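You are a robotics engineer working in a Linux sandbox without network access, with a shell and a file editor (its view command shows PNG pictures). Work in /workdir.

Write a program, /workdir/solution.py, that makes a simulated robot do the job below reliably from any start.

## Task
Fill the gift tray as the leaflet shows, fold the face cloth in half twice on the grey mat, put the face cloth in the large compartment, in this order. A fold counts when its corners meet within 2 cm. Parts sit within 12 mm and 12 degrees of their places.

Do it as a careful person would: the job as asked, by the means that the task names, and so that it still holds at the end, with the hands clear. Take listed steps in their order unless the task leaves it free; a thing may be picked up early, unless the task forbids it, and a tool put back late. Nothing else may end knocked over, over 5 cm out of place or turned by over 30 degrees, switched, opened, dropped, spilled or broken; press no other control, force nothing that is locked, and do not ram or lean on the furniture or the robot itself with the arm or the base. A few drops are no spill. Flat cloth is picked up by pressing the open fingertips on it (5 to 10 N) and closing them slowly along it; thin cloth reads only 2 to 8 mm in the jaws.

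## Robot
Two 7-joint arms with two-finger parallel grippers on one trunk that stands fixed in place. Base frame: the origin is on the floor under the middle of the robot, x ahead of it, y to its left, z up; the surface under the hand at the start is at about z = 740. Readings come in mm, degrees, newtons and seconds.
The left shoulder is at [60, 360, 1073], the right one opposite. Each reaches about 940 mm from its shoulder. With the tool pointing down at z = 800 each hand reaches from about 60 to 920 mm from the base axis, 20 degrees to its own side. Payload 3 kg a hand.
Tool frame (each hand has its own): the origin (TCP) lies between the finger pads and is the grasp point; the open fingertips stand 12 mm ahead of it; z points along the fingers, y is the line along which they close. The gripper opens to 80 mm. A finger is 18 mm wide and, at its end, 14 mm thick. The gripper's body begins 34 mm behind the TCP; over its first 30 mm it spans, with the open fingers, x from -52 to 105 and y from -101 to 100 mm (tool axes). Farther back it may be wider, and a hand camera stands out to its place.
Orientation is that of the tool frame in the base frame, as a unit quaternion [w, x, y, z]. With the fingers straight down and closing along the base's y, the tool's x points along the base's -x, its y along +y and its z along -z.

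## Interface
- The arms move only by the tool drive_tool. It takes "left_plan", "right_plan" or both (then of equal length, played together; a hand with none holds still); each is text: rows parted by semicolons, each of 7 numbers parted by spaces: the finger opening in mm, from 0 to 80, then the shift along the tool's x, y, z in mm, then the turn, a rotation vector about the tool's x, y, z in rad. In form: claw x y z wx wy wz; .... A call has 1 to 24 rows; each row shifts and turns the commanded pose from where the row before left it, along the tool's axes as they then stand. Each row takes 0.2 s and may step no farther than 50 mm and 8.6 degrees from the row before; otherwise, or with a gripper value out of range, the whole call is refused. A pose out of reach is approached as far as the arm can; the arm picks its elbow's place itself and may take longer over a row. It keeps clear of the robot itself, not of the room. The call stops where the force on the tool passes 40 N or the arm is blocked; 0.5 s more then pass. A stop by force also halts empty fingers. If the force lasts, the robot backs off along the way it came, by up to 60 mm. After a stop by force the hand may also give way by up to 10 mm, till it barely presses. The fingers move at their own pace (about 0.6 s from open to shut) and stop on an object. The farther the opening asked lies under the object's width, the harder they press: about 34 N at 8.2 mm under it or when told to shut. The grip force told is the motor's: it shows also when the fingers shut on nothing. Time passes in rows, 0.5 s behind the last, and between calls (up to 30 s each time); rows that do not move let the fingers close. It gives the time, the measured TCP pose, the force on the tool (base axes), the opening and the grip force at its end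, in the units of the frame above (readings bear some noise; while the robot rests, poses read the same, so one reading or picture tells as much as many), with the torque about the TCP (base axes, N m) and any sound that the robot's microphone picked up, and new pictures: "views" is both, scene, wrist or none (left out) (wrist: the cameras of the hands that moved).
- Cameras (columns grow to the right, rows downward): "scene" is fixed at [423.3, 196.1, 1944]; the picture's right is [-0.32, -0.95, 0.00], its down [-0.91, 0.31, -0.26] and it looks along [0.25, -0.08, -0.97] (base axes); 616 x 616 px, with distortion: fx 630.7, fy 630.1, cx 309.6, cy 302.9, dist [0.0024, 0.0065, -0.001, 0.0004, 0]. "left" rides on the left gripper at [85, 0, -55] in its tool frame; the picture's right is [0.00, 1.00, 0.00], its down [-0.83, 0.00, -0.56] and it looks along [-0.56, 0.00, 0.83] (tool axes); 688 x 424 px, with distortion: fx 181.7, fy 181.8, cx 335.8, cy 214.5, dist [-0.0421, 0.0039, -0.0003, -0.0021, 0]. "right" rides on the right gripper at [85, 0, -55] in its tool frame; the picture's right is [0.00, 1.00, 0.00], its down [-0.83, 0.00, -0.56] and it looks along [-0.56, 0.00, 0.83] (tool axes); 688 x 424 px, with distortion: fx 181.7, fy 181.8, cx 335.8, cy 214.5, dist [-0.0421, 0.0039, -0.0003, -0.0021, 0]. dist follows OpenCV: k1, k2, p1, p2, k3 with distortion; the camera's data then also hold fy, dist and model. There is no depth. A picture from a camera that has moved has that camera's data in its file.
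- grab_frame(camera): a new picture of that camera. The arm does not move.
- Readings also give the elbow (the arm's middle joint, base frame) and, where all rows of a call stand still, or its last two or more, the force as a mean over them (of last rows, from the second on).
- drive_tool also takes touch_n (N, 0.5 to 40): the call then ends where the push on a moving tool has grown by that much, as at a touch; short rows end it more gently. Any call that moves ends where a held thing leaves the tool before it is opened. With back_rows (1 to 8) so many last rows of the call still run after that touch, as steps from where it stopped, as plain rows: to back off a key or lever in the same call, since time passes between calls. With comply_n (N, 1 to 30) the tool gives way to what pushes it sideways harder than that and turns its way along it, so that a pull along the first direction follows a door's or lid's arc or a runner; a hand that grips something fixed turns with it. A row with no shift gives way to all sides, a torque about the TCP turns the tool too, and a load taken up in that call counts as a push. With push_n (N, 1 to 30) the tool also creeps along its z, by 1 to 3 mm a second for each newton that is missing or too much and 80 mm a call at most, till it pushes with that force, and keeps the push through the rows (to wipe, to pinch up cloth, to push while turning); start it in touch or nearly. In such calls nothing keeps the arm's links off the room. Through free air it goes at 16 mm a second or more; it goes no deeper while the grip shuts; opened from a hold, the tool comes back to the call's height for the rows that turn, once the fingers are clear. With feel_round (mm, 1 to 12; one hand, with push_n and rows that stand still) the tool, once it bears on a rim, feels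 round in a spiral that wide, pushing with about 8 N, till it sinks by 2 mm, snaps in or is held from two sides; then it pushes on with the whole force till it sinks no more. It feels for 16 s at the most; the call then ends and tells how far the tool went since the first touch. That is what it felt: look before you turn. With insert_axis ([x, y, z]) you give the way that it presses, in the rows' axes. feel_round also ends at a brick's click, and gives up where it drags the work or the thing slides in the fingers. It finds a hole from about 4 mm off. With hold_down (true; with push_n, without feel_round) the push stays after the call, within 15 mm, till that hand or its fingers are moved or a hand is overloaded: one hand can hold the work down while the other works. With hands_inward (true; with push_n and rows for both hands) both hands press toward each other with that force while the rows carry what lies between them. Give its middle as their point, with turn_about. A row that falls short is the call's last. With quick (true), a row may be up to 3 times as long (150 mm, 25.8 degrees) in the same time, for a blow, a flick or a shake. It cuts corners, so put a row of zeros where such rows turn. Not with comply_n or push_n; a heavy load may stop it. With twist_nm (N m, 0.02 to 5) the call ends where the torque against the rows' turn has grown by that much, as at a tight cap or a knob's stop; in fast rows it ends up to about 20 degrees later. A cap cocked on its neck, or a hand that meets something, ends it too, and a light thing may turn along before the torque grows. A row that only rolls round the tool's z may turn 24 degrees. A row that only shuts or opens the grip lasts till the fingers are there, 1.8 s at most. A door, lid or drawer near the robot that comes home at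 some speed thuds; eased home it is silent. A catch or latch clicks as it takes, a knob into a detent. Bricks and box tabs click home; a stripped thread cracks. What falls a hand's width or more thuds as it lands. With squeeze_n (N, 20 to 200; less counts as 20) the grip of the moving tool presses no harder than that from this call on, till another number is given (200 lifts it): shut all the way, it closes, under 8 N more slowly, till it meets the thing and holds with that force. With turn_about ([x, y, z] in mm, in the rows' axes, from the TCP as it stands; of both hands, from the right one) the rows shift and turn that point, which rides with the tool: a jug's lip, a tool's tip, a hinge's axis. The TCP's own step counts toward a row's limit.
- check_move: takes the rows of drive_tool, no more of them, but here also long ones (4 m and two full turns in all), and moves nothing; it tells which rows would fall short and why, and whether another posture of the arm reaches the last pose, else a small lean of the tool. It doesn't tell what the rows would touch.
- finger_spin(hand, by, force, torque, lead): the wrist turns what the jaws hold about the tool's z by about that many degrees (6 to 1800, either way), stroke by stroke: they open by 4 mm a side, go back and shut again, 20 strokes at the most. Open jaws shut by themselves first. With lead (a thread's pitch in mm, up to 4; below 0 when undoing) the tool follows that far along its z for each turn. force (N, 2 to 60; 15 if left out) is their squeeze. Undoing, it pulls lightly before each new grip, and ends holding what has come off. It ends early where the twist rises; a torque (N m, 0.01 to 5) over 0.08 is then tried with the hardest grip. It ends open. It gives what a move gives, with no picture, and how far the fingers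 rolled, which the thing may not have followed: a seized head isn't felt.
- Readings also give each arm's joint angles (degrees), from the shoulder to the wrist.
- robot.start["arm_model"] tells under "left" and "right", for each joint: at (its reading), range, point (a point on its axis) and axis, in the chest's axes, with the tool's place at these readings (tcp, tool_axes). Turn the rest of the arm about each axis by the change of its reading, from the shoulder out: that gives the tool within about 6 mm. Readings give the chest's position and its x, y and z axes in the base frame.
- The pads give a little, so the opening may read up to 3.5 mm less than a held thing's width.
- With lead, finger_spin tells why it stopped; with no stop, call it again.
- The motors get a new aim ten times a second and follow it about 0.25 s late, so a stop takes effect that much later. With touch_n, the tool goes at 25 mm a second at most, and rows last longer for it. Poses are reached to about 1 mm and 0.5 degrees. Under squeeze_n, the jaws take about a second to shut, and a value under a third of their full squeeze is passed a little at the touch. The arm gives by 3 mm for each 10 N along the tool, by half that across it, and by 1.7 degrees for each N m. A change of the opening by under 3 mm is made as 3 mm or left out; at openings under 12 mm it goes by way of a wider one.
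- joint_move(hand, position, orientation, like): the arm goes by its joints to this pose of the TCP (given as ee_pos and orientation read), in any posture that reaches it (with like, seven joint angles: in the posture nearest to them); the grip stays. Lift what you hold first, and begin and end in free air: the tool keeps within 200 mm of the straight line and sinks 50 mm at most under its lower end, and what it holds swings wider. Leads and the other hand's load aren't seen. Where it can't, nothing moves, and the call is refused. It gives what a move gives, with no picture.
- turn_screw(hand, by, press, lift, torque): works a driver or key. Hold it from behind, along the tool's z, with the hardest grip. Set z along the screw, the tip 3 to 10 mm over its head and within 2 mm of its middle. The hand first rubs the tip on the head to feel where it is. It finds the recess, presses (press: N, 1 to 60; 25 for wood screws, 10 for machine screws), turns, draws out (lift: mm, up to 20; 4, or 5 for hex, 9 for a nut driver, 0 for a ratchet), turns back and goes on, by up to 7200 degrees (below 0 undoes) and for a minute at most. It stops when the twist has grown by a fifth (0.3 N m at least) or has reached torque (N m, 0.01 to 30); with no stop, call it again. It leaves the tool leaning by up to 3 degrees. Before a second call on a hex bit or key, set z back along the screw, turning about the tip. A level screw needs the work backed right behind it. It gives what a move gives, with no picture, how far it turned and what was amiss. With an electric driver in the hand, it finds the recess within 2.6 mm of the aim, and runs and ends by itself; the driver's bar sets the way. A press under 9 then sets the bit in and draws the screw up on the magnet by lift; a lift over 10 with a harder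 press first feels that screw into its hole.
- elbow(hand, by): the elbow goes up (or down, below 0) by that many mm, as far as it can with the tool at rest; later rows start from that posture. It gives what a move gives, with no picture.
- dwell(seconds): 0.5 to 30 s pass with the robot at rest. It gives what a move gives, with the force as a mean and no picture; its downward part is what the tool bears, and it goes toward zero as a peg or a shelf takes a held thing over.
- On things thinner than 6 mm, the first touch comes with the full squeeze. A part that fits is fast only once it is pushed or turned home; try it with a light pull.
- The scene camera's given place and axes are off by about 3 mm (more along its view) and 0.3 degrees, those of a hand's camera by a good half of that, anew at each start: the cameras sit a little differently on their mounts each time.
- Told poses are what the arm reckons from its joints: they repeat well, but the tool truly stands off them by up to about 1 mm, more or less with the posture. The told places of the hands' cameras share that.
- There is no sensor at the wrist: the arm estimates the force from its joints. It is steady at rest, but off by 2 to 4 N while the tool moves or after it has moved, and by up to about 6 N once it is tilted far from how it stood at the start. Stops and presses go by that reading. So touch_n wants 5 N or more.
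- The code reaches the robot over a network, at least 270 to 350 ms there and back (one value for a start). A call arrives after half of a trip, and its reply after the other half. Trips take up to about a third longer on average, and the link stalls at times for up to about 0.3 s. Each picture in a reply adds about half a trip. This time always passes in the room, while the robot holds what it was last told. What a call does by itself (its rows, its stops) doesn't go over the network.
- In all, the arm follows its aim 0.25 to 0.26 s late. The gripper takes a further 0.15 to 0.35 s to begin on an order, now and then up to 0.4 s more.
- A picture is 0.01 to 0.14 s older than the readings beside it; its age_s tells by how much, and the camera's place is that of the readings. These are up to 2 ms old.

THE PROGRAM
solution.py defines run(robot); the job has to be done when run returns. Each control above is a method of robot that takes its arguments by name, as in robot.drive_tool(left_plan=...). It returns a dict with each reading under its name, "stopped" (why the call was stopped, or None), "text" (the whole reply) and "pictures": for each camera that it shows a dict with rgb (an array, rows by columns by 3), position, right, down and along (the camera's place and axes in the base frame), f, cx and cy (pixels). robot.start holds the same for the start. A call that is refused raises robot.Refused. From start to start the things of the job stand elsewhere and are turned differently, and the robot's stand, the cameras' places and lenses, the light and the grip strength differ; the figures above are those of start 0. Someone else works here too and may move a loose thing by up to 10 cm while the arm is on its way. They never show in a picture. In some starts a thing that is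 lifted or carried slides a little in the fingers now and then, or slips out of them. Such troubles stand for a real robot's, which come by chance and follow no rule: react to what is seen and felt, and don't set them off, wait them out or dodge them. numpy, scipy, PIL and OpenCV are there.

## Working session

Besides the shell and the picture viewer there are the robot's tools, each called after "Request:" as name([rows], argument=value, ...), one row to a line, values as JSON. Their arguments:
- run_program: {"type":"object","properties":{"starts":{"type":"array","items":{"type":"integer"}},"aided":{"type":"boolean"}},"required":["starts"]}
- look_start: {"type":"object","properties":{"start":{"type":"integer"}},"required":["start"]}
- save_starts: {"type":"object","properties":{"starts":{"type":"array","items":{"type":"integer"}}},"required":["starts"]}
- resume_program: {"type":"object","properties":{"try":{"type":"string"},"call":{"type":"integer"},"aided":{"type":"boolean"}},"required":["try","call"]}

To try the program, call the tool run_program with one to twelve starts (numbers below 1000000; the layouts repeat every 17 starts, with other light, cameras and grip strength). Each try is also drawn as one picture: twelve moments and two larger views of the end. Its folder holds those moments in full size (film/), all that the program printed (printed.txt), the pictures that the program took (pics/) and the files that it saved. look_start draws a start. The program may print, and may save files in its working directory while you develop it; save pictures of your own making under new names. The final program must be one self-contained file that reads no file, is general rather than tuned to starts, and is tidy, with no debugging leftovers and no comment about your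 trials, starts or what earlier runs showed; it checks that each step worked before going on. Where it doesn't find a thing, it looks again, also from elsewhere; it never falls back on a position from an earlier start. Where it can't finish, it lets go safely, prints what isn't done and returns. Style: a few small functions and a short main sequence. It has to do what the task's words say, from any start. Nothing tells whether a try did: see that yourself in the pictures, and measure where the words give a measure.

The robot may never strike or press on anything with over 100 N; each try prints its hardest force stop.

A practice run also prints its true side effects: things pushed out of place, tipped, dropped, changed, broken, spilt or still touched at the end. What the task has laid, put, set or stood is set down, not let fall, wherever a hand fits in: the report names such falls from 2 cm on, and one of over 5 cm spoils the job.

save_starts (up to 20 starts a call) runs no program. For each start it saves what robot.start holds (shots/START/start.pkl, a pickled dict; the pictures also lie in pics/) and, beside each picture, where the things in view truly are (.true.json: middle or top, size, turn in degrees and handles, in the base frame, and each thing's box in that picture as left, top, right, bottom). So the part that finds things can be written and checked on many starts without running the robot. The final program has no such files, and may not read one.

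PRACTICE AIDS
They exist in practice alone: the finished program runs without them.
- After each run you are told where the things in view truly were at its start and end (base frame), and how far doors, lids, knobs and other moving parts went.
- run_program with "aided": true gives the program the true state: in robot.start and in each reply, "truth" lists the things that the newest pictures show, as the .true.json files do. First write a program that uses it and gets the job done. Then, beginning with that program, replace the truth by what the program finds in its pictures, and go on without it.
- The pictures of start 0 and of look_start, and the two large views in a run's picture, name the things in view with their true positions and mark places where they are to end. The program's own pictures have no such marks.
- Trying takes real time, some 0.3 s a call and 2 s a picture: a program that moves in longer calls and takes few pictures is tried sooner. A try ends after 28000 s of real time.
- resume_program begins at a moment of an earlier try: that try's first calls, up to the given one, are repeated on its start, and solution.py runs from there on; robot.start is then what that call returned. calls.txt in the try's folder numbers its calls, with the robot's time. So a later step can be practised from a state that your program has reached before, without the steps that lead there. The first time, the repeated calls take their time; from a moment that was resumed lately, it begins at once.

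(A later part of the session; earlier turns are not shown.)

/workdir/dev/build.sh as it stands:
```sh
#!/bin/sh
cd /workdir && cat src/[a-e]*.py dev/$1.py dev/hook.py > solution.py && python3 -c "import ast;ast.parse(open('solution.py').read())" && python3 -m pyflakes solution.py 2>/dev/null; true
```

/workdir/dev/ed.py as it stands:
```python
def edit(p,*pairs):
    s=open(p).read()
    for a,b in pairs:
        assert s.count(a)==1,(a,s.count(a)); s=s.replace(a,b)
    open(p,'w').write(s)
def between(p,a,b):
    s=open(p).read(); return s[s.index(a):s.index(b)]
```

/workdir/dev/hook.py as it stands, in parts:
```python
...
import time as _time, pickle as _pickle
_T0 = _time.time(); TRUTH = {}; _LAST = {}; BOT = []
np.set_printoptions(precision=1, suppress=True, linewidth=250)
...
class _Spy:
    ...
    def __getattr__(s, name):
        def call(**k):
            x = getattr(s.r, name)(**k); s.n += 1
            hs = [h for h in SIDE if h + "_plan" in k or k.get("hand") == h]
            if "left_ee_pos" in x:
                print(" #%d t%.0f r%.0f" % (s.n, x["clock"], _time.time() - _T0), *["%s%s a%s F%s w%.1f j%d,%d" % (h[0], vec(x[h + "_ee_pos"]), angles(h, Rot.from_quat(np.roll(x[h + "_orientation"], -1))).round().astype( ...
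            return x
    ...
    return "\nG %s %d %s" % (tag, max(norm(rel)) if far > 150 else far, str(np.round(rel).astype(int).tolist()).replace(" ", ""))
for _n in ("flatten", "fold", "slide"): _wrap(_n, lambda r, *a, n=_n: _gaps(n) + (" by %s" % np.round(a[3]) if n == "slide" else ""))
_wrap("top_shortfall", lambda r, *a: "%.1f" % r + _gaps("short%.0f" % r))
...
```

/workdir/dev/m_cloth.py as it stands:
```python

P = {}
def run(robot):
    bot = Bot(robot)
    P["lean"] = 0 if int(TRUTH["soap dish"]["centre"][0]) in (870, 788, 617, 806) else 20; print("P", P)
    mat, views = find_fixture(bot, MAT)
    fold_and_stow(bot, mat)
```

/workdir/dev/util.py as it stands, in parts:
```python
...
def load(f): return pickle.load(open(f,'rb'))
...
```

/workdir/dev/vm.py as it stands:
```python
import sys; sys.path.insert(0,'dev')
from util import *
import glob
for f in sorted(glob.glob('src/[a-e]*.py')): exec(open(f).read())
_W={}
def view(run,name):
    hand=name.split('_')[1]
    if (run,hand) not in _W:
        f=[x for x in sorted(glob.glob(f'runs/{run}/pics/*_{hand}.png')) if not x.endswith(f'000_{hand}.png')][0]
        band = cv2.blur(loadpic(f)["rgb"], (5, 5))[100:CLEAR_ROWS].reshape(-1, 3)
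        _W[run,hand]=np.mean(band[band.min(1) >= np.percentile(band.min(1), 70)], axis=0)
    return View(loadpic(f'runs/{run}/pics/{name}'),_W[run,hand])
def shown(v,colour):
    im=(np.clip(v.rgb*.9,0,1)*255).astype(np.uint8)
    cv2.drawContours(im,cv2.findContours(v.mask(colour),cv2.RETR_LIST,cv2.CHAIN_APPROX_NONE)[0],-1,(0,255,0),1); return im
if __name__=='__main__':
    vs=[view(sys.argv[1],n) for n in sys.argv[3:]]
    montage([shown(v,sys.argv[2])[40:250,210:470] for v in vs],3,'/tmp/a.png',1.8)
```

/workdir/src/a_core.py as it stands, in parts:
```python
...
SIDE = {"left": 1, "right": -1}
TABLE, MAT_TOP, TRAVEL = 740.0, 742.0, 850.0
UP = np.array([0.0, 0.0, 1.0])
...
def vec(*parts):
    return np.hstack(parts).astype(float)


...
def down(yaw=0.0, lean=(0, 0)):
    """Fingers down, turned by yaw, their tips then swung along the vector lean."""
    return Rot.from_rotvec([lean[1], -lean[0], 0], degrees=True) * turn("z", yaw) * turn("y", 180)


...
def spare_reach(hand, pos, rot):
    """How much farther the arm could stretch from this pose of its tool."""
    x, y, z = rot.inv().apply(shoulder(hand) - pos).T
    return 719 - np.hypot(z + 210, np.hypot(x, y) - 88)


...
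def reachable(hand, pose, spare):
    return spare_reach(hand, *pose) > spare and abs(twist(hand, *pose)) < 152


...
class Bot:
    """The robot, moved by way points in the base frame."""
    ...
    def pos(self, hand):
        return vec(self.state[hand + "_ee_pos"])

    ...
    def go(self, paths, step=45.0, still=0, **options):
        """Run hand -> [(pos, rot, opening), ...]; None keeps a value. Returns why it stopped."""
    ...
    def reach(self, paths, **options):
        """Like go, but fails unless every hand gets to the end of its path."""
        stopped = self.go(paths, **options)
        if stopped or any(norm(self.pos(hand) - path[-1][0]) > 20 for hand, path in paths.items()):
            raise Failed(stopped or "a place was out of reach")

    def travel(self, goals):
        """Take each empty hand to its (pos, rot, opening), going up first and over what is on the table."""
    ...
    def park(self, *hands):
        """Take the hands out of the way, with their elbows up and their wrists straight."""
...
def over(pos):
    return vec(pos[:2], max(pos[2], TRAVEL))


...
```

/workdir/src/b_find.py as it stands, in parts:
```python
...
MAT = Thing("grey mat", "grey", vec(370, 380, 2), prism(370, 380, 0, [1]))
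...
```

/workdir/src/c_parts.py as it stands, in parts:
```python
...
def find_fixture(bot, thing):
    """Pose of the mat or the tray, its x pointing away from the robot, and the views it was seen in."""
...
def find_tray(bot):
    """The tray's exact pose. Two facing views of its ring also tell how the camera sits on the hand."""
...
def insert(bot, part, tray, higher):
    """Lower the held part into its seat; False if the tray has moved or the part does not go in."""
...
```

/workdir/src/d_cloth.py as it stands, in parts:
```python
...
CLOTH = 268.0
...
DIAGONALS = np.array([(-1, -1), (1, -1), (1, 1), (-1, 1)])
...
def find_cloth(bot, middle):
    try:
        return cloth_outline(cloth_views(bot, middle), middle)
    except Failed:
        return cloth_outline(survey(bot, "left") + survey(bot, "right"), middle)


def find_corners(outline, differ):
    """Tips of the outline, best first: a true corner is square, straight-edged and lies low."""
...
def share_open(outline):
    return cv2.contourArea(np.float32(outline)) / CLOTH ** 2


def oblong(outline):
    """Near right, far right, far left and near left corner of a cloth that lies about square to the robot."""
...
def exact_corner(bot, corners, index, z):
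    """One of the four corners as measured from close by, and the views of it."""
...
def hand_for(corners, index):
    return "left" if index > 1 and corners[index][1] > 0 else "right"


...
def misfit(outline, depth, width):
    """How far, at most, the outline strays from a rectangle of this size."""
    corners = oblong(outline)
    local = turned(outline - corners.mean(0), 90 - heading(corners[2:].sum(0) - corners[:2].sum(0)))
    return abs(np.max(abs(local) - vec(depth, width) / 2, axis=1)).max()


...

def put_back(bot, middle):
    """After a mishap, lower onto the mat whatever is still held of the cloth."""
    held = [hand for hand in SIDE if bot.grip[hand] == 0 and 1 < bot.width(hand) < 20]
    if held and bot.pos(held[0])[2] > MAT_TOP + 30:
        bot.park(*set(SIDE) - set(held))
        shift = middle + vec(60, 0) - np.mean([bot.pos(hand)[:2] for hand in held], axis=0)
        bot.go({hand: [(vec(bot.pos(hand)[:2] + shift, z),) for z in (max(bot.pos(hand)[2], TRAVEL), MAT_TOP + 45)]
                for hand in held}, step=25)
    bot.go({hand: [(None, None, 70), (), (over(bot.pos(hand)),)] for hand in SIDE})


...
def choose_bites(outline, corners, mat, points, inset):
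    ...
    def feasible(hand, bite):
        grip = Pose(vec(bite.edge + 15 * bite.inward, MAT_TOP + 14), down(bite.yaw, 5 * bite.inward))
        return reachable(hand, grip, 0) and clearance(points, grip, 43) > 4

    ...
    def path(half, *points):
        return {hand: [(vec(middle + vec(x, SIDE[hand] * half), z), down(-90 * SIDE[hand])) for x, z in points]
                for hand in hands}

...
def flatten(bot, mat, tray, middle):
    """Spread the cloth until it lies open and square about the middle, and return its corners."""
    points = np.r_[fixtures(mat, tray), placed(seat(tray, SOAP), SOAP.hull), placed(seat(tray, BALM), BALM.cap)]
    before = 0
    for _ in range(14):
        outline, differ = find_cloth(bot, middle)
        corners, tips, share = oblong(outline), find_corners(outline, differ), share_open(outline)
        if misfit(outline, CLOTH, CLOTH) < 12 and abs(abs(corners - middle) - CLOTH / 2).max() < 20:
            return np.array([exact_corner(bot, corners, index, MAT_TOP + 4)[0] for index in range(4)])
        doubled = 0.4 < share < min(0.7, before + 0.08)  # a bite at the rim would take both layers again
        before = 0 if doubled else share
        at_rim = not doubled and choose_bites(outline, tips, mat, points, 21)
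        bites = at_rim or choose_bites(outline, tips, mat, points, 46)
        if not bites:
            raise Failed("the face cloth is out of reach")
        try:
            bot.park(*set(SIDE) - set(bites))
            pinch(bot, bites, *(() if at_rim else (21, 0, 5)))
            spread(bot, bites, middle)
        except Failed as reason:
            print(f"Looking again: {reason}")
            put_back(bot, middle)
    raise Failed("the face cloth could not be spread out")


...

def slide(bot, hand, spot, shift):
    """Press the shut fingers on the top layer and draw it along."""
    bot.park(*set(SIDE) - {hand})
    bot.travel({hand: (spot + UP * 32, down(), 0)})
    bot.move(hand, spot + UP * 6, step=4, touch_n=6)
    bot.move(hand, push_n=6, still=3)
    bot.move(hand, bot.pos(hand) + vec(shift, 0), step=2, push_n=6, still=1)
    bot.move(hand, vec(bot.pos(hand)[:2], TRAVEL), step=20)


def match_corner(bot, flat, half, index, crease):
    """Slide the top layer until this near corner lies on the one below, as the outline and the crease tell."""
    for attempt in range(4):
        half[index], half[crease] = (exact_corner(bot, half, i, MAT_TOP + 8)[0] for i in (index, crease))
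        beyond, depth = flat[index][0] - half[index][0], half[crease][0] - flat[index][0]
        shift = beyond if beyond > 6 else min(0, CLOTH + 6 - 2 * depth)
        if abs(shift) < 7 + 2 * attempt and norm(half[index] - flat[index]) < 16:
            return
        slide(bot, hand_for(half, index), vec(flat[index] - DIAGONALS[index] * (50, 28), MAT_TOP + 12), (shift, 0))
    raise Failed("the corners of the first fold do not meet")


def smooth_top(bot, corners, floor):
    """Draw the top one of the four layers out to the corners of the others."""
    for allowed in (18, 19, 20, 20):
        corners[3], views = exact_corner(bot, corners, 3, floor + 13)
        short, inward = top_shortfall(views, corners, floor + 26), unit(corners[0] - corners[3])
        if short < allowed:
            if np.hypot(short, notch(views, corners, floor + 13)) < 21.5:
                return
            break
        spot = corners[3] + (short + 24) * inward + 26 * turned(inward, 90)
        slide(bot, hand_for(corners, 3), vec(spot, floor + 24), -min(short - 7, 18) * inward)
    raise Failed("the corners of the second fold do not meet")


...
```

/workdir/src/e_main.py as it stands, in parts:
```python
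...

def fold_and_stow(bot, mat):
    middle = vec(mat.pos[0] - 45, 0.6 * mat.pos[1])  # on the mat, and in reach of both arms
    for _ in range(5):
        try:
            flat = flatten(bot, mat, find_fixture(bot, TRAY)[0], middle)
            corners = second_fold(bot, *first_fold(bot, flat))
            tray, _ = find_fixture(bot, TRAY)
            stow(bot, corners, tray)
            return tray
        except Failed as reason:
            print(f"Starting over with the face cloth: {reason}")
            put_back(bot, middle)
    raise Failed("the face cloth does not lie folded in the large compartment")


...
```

View /tmp/a.png

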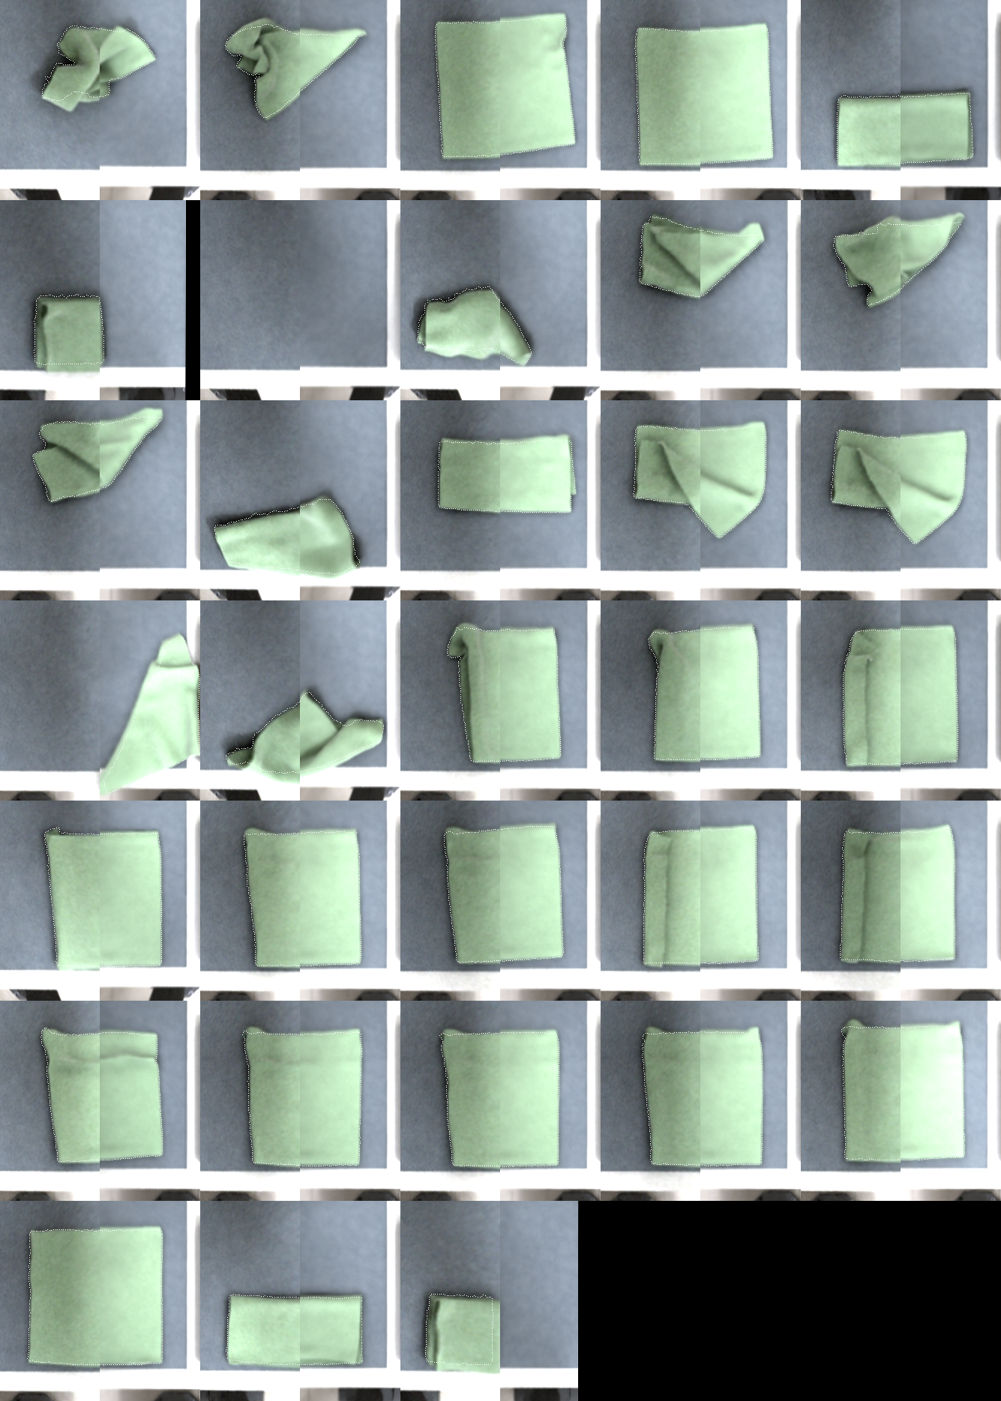

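View /tmp/b.png

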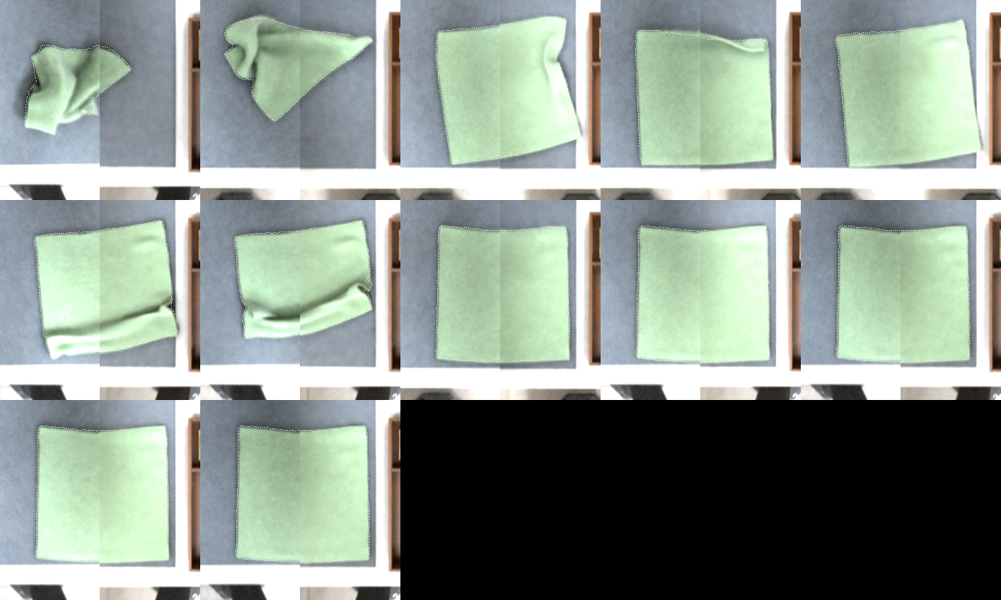

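```bash
cd /workdir && python3 - <<'E'
import sys; sys.path.insert(0,'dev')
from vm import *
for dx in (-5,0,5,10,14):
    print(dx,[round(float(spare_reach('right',vec(779.5+dx,-64,z),down(90,(-5,0)))),1) for z in (850,787,756)], round(float(spare_reach('right',vec(779.5+dx,-64,756),down(90,(-5,6)))),1))
E
grep -hE "SHORT" runs/040_*/log.txt runs/034_*/log.txt | cut -c1-330 | head; for r in runs/040_* runs/034_*; do echo "$r $(grep -c 'choose_bites' $r/log.txt) $(grep -B60 -m1 '> flatten' $r/log.txt | grep -o 'cloth \[\[.*' | tail -1) $(grep -B60 -m1 '> flatten' $r/log.txt | grep -o 'misfit [0-9.]*' | tail -1) $(grep -m1 '^G fold' $r/log.txt | cut -d'(' -f1)"; done
```

```text
-5 [16.4, 12.9, 9.2] 16.7
0 [11.7, 8.3, 4.6] 12.1
5 [7.1, 3.7, 0.0] 7.4
10 [2.4, -0.9, -4.6] 2.8
14 [-1.3, -4.6, -8.3] -0.9
 #629 t1450 r2836 l[766.3 176.1 757.6] a[-89  -5   0] F[2 2 3] w7.6 j30,-31 r[770.8 -60.7 758. ] a[90 -5  0] F[ 2 -1  1] w7.2 j13,-12  SHORT an: row 11 (row 11: joint 4 at its end (1 is at the shoulder); short by 1.0 mm and 0.0 degrees) stopped in row 12 (right hand): the held thing left the tool; the commanded pose is now th cl
 #630 t1452 r2842 l[765.9 177.  818.4] a[-89  -5   0] F[0 2 0] w70.4 j32,-30 r[773.5 -60.2 787.7] a[91 -6  0] F[ 1  0 -2] w70.0 j23,-21  SHORT an: row 4 (row 4: joint 4 at its end (1 is at the shoulder); short by 31.0 mm and 0.0 degrees)  cloth [[766,-73,751],[541,-73,745],[534,195,748],[783,184,761]] 0.94 772.0
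 #633 t1459 r2847 r[775.1 -58.5 849.9] a[91 -6 -1] F[ 0 -1 -2] w70.0 j54,-52  SHORT an: row 3 (row 3: joint 4 at its end (1 is at the shoulder); short by 30.0 mm and 7.0 degrees)  
 #634 t1461 r2849 r[775.9 -60.7 850.9] a[90 -6 -1] F[ 0  1 -3] w79.9 j59,-57  SHORT an: row 2 (row 2: joint 4 at its end (1 is at the shoulder); short by 34.0 mm and 6.0 degrees)  
runs/040_start109 2 cloth [[482,119,745],[743,111,757],[731,-155,746],[485,-150,745]] 0.98 762.0 misfit 10.2 G fold 15 [[-6,-3],[-11,11]] 
runs/040_start111 2 cloth [[479,115,745],[745,118,752],[749,-147,746],[493,-152,745]] 0.98 756.0 misfit 6.1 G fold 8 [[1,5],[1,8]] 
runs/040_start200 7 cloth [[484,156,745],[487,-112,745],[747,-104,745],[745,147,745]] 0.98 758.0 misfit 10.0 G fold 23 [[-2,2],[-20,13]] 
runs/040_start201 3 cloth [[534,163,745],[791,152,751],[789,-112,745],[521,-105,745]] 0.99 754.0 misfit 4.6 G fold 10 [[-1,2],[-1,10]] 
runs/040_start202 3 cloth [[484,162,745],[743,148,749],[737,-114,748],[470,-106,745]] 0.99 752.0 misfit 6.2 G fold 10 [[-5,-2],[0,10]] 
runs/040_start203 3 cloth [[485,135,745],[744,124,750],[741,-139,745],[474,-134,745]] 1.0 753.0 misfit 4.9 G fold 10 [[-2,0],[2,10]] 
runs/040_start204 11 cloth [[791,185,747],[523,175,745],[535,-93,746],[796,-78,751]] 1.0 754.0 misfit 4.5 G fold 8 [[2,2],[-1,8]] 
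runs/040_start205 4 cloth [[474,125,745],[741,120,750],[740,-135,752],[485,-143,745]] 0.96 758.0 misfit 11.3 G fold 31 [[0,2],[-27,17]] 
runs/040_start206 2 cloth [[481,182,745],[741,182,755],[745,-83,745],[492,-86,745]] 0.97 756.0 misfit 7.6 G fold 10 [[3,3],[2,10]] 
runs/040_start207 3 cloth [[469,127,745],[736,123,750],[738,-138,751],[472,-142,745]] 0.99 753.0 misfit 7.4 G fold 12 [[3,2],[0,12]] 
runs/040_start208 8 cloth [[531,134,747],[518,-135,745],[784,-142,750],[788,119,751]] 0.98 754.0 misfit 10.3 G fold 10 [[-1,3],[0,10]] 
runs/040_start209 3 cloth [[799,152,752],[531,144,745],[542,-124,745],[801,-110,755]] 0.99 755.0 misfit 8.8 G fold 14 [[13,7],[0,8]] 
runs/034_start107 3 cloth [[787,154,755],[521,149,745],[529,-118,745],[790,-107,755]] 0.98 755.0 misfit 9.6 G fold 11 [[2,3],[-5,10]] 
runs/034_start109 0   
runs/034_start110 2 cloth [[482,156,745],[743,151,754],[749,-108,752],[487,-112,745]] 0.97 755.0 misfit 7.4 G fold 15 [[-1,4],[-2,15]] 
runs/034_start111 0   
runs/034_start114 2 cloth [[474,114,745],[737,125,754],[749,-140,746],[492,-153,745]] 0.99 756.0 misfit 6.0 G fold 10 [[3,6],[2,10]] 
runs/034_start115 4 cloth [[754,151,752],[489,165,747],[475,-102,747],[738,-110,755]] 1.0 755.0 misfit 10.6 G fold 7 [[1,-2],[7,1]] 
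runs/034_start116 2 cloth [[526,143,745],[791,148,753],[797,-117,745],[539,-124,745]] 1.0 754.0 misfit 6.6 G fold 10 [[4,4],[2,10]] 
runs/034_start117 8 cloth [[484,152,745],[486,-116,745],[747,-113,745],[747,147,746]] 0.98 756.0 misfit 6.8 G fold 21 [[0,3],[-18,12]] 
```

```bash
cd /workdir && grep -E "^ #6(2[4-9]|3[0-7]) " runs/040_start204/log.txt | cut -c1-250; grep -E "r\[7[789][0-9]\.[0-9] +-[5-7][0-9]\.[0-9]* +75" runs/040_start204/log.txt | cut -c1-170; python3 - <<'E'
import json,glob,pickle
import numpy as np
for s in range(17):
    for f in glob.glob(f'/workdir/shots/{s}/pics/000_scene.true.json'):
        d=json.load(open(f)); d=d if isinstance(d,list) else d['things']
        print(s,[x.get('top') for x in d if x['name']=='grey mat'],end='; ')
st=pickle.load(open('/workdir/shots/0/start.pkl','rb')); print(st['arm_model']['right'])
E
```

```text
 #624 t1436 r2807 l[531.7 194.7 880.3] a[31  0  0] F[-2  1  1] w79.9 j20,-7   
 #625 look left 
 #626 t1442 r2815 l[780.  176.4 787.1] a[-89  -5   0] F[0 1 1] w41.9 j31,-31 r[785.  -60.  785.4] a[90 -5  0] F[ 0  2 -2] w41.9 j19,-18   
 #627 t1444 r2819 l[781.5 176.7 759.5] a[-89  -5   0] F[1 2 1] w41.9 j30,-31 r[783.1 -59.6 759.7] a[90 -5  0] F[0 1 0] w41.9 j13,-12   
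 #628 t1446 r2824 l[781.4 176.6 757. ] a[-89  -5   0] F[-1  4  8] w41.8 j30,-31 r[783.5 -59.7 757.3] a[91 -5  0] F[-5 -1  8] w41.6 j13,-12   
 #629 t1450 r2836 l[766.3 176.1 757.6] a[-89  -5   0] F[2 2 3] w7.6 j30,-31 r[770.8 -60.7 758. ] a[90 -5  0] F[ 2 -1  1] w7.2 j13,-12  SHORT an: row 11 (row 11: joint 4 at its end (1 is at the shoulder); short by 1.0 mm and 0.0 degrees) stopped in ro
 #630 t1452 r2842 l[765.9 177.  818.4] a[-89  -5   0] F[0 2 0] w70.4 j32,-30 r[773.5 -60.2 787.7] a[91 -6  0] F[ 1  0 -2] w70.0 j23,-21  SHORT an: row 4 (row 4: joint 4 at its end (1 is at the shoulder); short by 31.0 mm and 0.0 degrees)  cloth [[766
 #631 t1456 r2845 l[ 609.8  469.7 1020. ] a[0 0 0] F[-1  2  1] w79.4 j22,-2   
 #632 t1458 r2846 l[ 610.   469.5 1020. ] a[0 0 0] F[1 1 2] w79.4 j2,0 joint_move  
 #633 t1459 r2847 r[775.1 -58.5 849.9] a[91 -6 -1] F[ 0 -1 -2] w70.0 j54,-52  SHORT an: row 3 (row 3: joint 4 at its end (1 is at the shoulder); short by 30.0 mm and 7.0 degrees)  
 #634 t1461 r2849 r[775.9 -60.7 850.9] a[90 -6 -1] F[ 0  1 -3] w79.9 j59,-57  SHORT an: row 2 (row 2: joint 4 at its end (1 is at the shoulder); short by 34.0 mm and 6.0 degrees)  
 #635 t1465 r2852 r[ 609.7 -470.4 1020.2] a[0 0 0] F[ 0  1 -2] w79.9 j0,0 joint_move  
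 #636 t1467 r2853 r[ 561.  -328.9 1039.1] a[0 5 0] F[ 1  1 -1] w79.9 j8,0   
 #637 look right 
 #359 t789 r1170 l[639.6 104.  758.6] a[-50   4   3] F[0 0 2] w42.5 j5,-16 r[785.5 -69.1 758.3] a[131   4   3] F[2 1 0] w42.7 j30,-33   
 #360 t791 r1175 l[639.8 104.  757.1] a[-50   4   3] F[-2  2  8] w42.7 j5,-16 r[785.6 -69.1 757.5] a[131   4   3] F[-2 -1  6] w42.8 j29,-33   cloth [[694,207,748],[618,10
 #361 t795 r1189 l[653.3 114.8 758.7] a[-50   4   3] F[-5 -2  8] w4.7 j5,-16 r[799.9 -57.5 756.1] a[130   4   3] F[-8 -4  8] w6.8 j29,-32   cloth [[694,207,748],[643,126,
 #388 t861 r1374 l[776.8 167.6 757.4] a[-90  -5   0] F[-1  2  6] w42.8 j18,-18 r[775.7 -63.9 757.7] a[89 -5  0] F[-6 -1  8] w42.5 j25,-24   
 #425 t955 r1564 l[779.  169.9 758.4] a[-89  -5  -1] F[1 2 2] w43.0 j32,-32 r[783.1 -64.9 759.2] a[91 -5  0] F[0 1 0] w43.0 j15,-14   
 #426 t956 r1570 l[778.9 169.5 757. ] a[-89  -5   0] F[-2  3  8] w42.8 j31,-33 r[784.1 -65.  757.2] a[91 -5  0] F[-8 -2  8] w42.1 j15,-14   
 #627 t1444 r2819 l[781.5 176.7 759.5] a[-89  -5   0] F[1 2 1] w41.9 j30,-31 r[783.1 -59.6 759.7] a[90 -5  0] F[0 1 0] w41.9 j13,-12   
 #628 t1446 r2824 l[781.4 176.6 757. ] a[-89  -5   0] F[-1  4  8] w41.8 j30,-31 r[783.5 -59.7 757.3] a[91 -5  0] F[-5 -1  8] w41.6 j13,-12   
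 #629 t1450 r2836 l[766.3 176.1 757.6] a[-89  -5   0] F[2 2 3] w7.6 j30,-31 r[770.8 -60.7 758. ] a[90 -5  0] F[ 2 -1  1] w7.2 j13,-12  SHORT an: row 11 (row 11: joint 4 a
 #685 t1574 r3006 l[789.  170.3 759.1] a[-91  -5   0] F[0 0 1] w41.9 j26,-27 r[784.4 -63.1 759. ] a[89 -5  0] F[1 0 0] w41.9 j15,-13   
 #686 t1575 r3010 l[789.3 170.1 757.2] a[-91  -5   0] F[-3  3  8] w41.8 j26,-27 r[784.9 -63.1 757.6] a[89 -5  0] F[-4 -2  8] w41.6 j14,-13   
0 [[705.0, 90.0, 742.0]]; 1 [[655.0, -10.0, 742.0]]; 2 [[655.0, 90.0, 742.0]]; 3 [[655.0, -10.0, 742.0]]; 4 [[705.0, -10.0, 742.0]]; 5 [[705.0, 40.0, 742.0]]; 6 [[655.0, -60.0, 742.0]]; 7 [[655.0, -10.0, 742.0]]; 8 [[655.0, 40.0, 742.0]]; 9 [[655.0, -10.0, 742.0]]; 10 [[655.0, -10.0, 742.0]]; 11 [[655.0, -10.0, 742.0]]; 12 [[655.0, -10.0, 742.0]]; 13 []; 14 [[705.0, 40.0, 742.0]]; 15 [[655.0, 40.0, 742.0]]; 16 [[655.0, -10.0, 742.0]]; {'at': [18.56, -0.16, 7.52, 133.27, 0.07, 46.89, 26.09], 'range': [[-164.0, 164.0], [-99.0, 99.0], [-164.0, 164.0], [6.0, 174.0], [-164.0, 164.0], [-33.0, 179.0], [-209.0, 119.0]], 'point': [[60.0, -360.0, 0.0], [60.0, -360.0, 0.0], [59.2, -360.3, 316.0], [133.3, -324.0, 316.2], [435.7, -176.0, 114.1], [435.7, -176.0, 114.1], [514.8, -137.4, 7.0]], 'axis': [[0.0, 0.0, 1.0], [-0.3183, 0.948, 0.0], [-0.0027, -0.0009, 1.0], [-0.4396, 0.8982, -0.0004], [0.6558, 0.3208, -0.6834], [-0.4389, 0.8986, 0.0006], [-0.0003, 0.0005, -1.0]], 'slides': [False, False, False, False, False, False, False], 'tcp': [514.7, -137.3, -93.0], 'tool_axes': [[-1.0, 0.001, 0.0003], [0.001, 1.0, 0.0005], [-0.0003, 0.0005, -1.0]]}
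```

```bash
cd /workdir && cp -r src dev/src_041 && python3 - <<'E'
import sys; sys.path.insert(0,'dev')
from ed import *
p='src/d_cloth.py'
old_slide=between(p,'def slide(bot','def match_corner')
edit(p,(old_slide,''))
edit(p,('def put_back(bot, middle):','''def slide(bot, strokes):
    """Run hand -> (spot, shift): the shut fingers press on the top layer and draw it along."""
    yaw = -90 if len(strokes) > 1 else 0
    bot.park(*set(SIDE) - set(strokes))
    bot.travel({hand: (spot + UP * 32, down(yaw * SIDE[hand]), 0) for hand, (spot, _) in strokes.items()})
    bot.go({hand: [(spot + UP * 6,)] for hand, (spot, _) in strokes.items()}, step=4, touch_n=6)
    bot.go({hand: [()] for hand in strokes}, push_n=6, still=3)
    bot.go({hand: [(bot.pos(hand) + vec(shift, 0),)] for hand, (_, shift) in strokes.items()},
           step=2, push_n=6, still=1)
    bot.go({hand: [(over(bot.pos(hand)),)] for hand in strokes}, step=20)


def put_back(bot, middle):'''),
('slide(bot, hand_for(half, index), vec(flat[index] - DIAGONALS[index] * (50, 28), MAT_TOP + 12), (shift, 0))',
 'slide(bot, {hand_for(half, index): (vec(flat[index] - DIAGONALS[index] * (50, 28), MAT_TOP + 12), (shift, 0))})'),
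('slide(bot, hand_for(corners, 3), vec(spot, floor + 24), -min(short - 7, 18) * inward)',
 'slide(bot, {hand_for(corners, 3): (vec(spot, floor + 24), -min(short - 7, 18) * inward)})'),
('return reachable(hand, grip, 0) and','return reachable(hand, grip, 3) and'),
(between(p,'    before = 0\n    for _ in range(14)','        at_rim = not doubled'),
'''    before, pulled = 0, False
    for attempt in range(16):
        outline, differ = find_cloth(bot, middle)
        corners, tips, share = oblong(outline), find_corners(outline, differ), share_open(outline)
        astray = corners - middle - DIAGONALS * CLOTH / 2
        if max(misfit(outline, CLOTH, CLOTH), abs(astray).max() - 2) < 9 + attempt / 3:
            return np.array([exact_corner(bot, corners, index, MAT_TOP + 4)[0] for index in range(4)])
        pulled = not pulled and share > 0.86 and abs(astray).max() < 70
        if pulled:  # drawing the near corners to their places takes the ripples out
            slide(bot, {hand: (vec(corners[index] - 30 * DIAGONALS[index], MAT_TOP + 10), -astray[index])
                        for hand, index in (("right", 0), ("left", 3))})
            continue
        doubled = 0.4 < share < min(0.86, before + 0.08)  # a bite at the rim would take both layers again
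        before = 0 if doubled else share
'''))
edit('src/e_main.py',('''def fold_and_stow(bot, mat):
    middle = vec(mat.pos[0] - 45, 0.6 * mat.pos[1])  # on the mat, and in reach of both arms
''','''def cloth_middle(mat):
    """Where to spread the cloth: on the mat, with its far corners well in reach."""
    middle = vec(mat.pos[0] - 45, 0.6 * mat.pos[1])
    spare = min(spare_reach(hand, vec(middle + vec(1, side) * CLOTH / 2, MAT_TOP), down()) for hand, side in SIDE.items())
    return middle - vec(max(0, 22 - spare), 0)


def fold_and_stow(bot, mat):
    middle = cloth_middle(mat)
'''))
edit('dev/hook.py',('(" by %s" % np.round(a[3]) if n == "slide" else "")','(" by %s" % [np.round(s[1]).astype(int).tolist() for s in a[1].values()] if n == "slide" else "")'),
('''            hs = [h for h''','''            if x.get("clock", 0) > s.start["clock"] + LIMIT: raise RuntimeError("time limit")
            hs = [h for h'''),('_T0 = _time.time();','LIMIT = globals().get("LIMIT", 1500); _T0 = _time.time();'))
open('dev/m_cloth.py','w').write('''
LIMIT = 650
def run(robot):
    bot = Bot(robot)
    mat, views = find_fixture(bot, MAT)
    find_tray(bot)
    fold_and_stow(bot, mat)
''')
E
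sh dev/build.sh m_cloth
```

```text
(no output)
```

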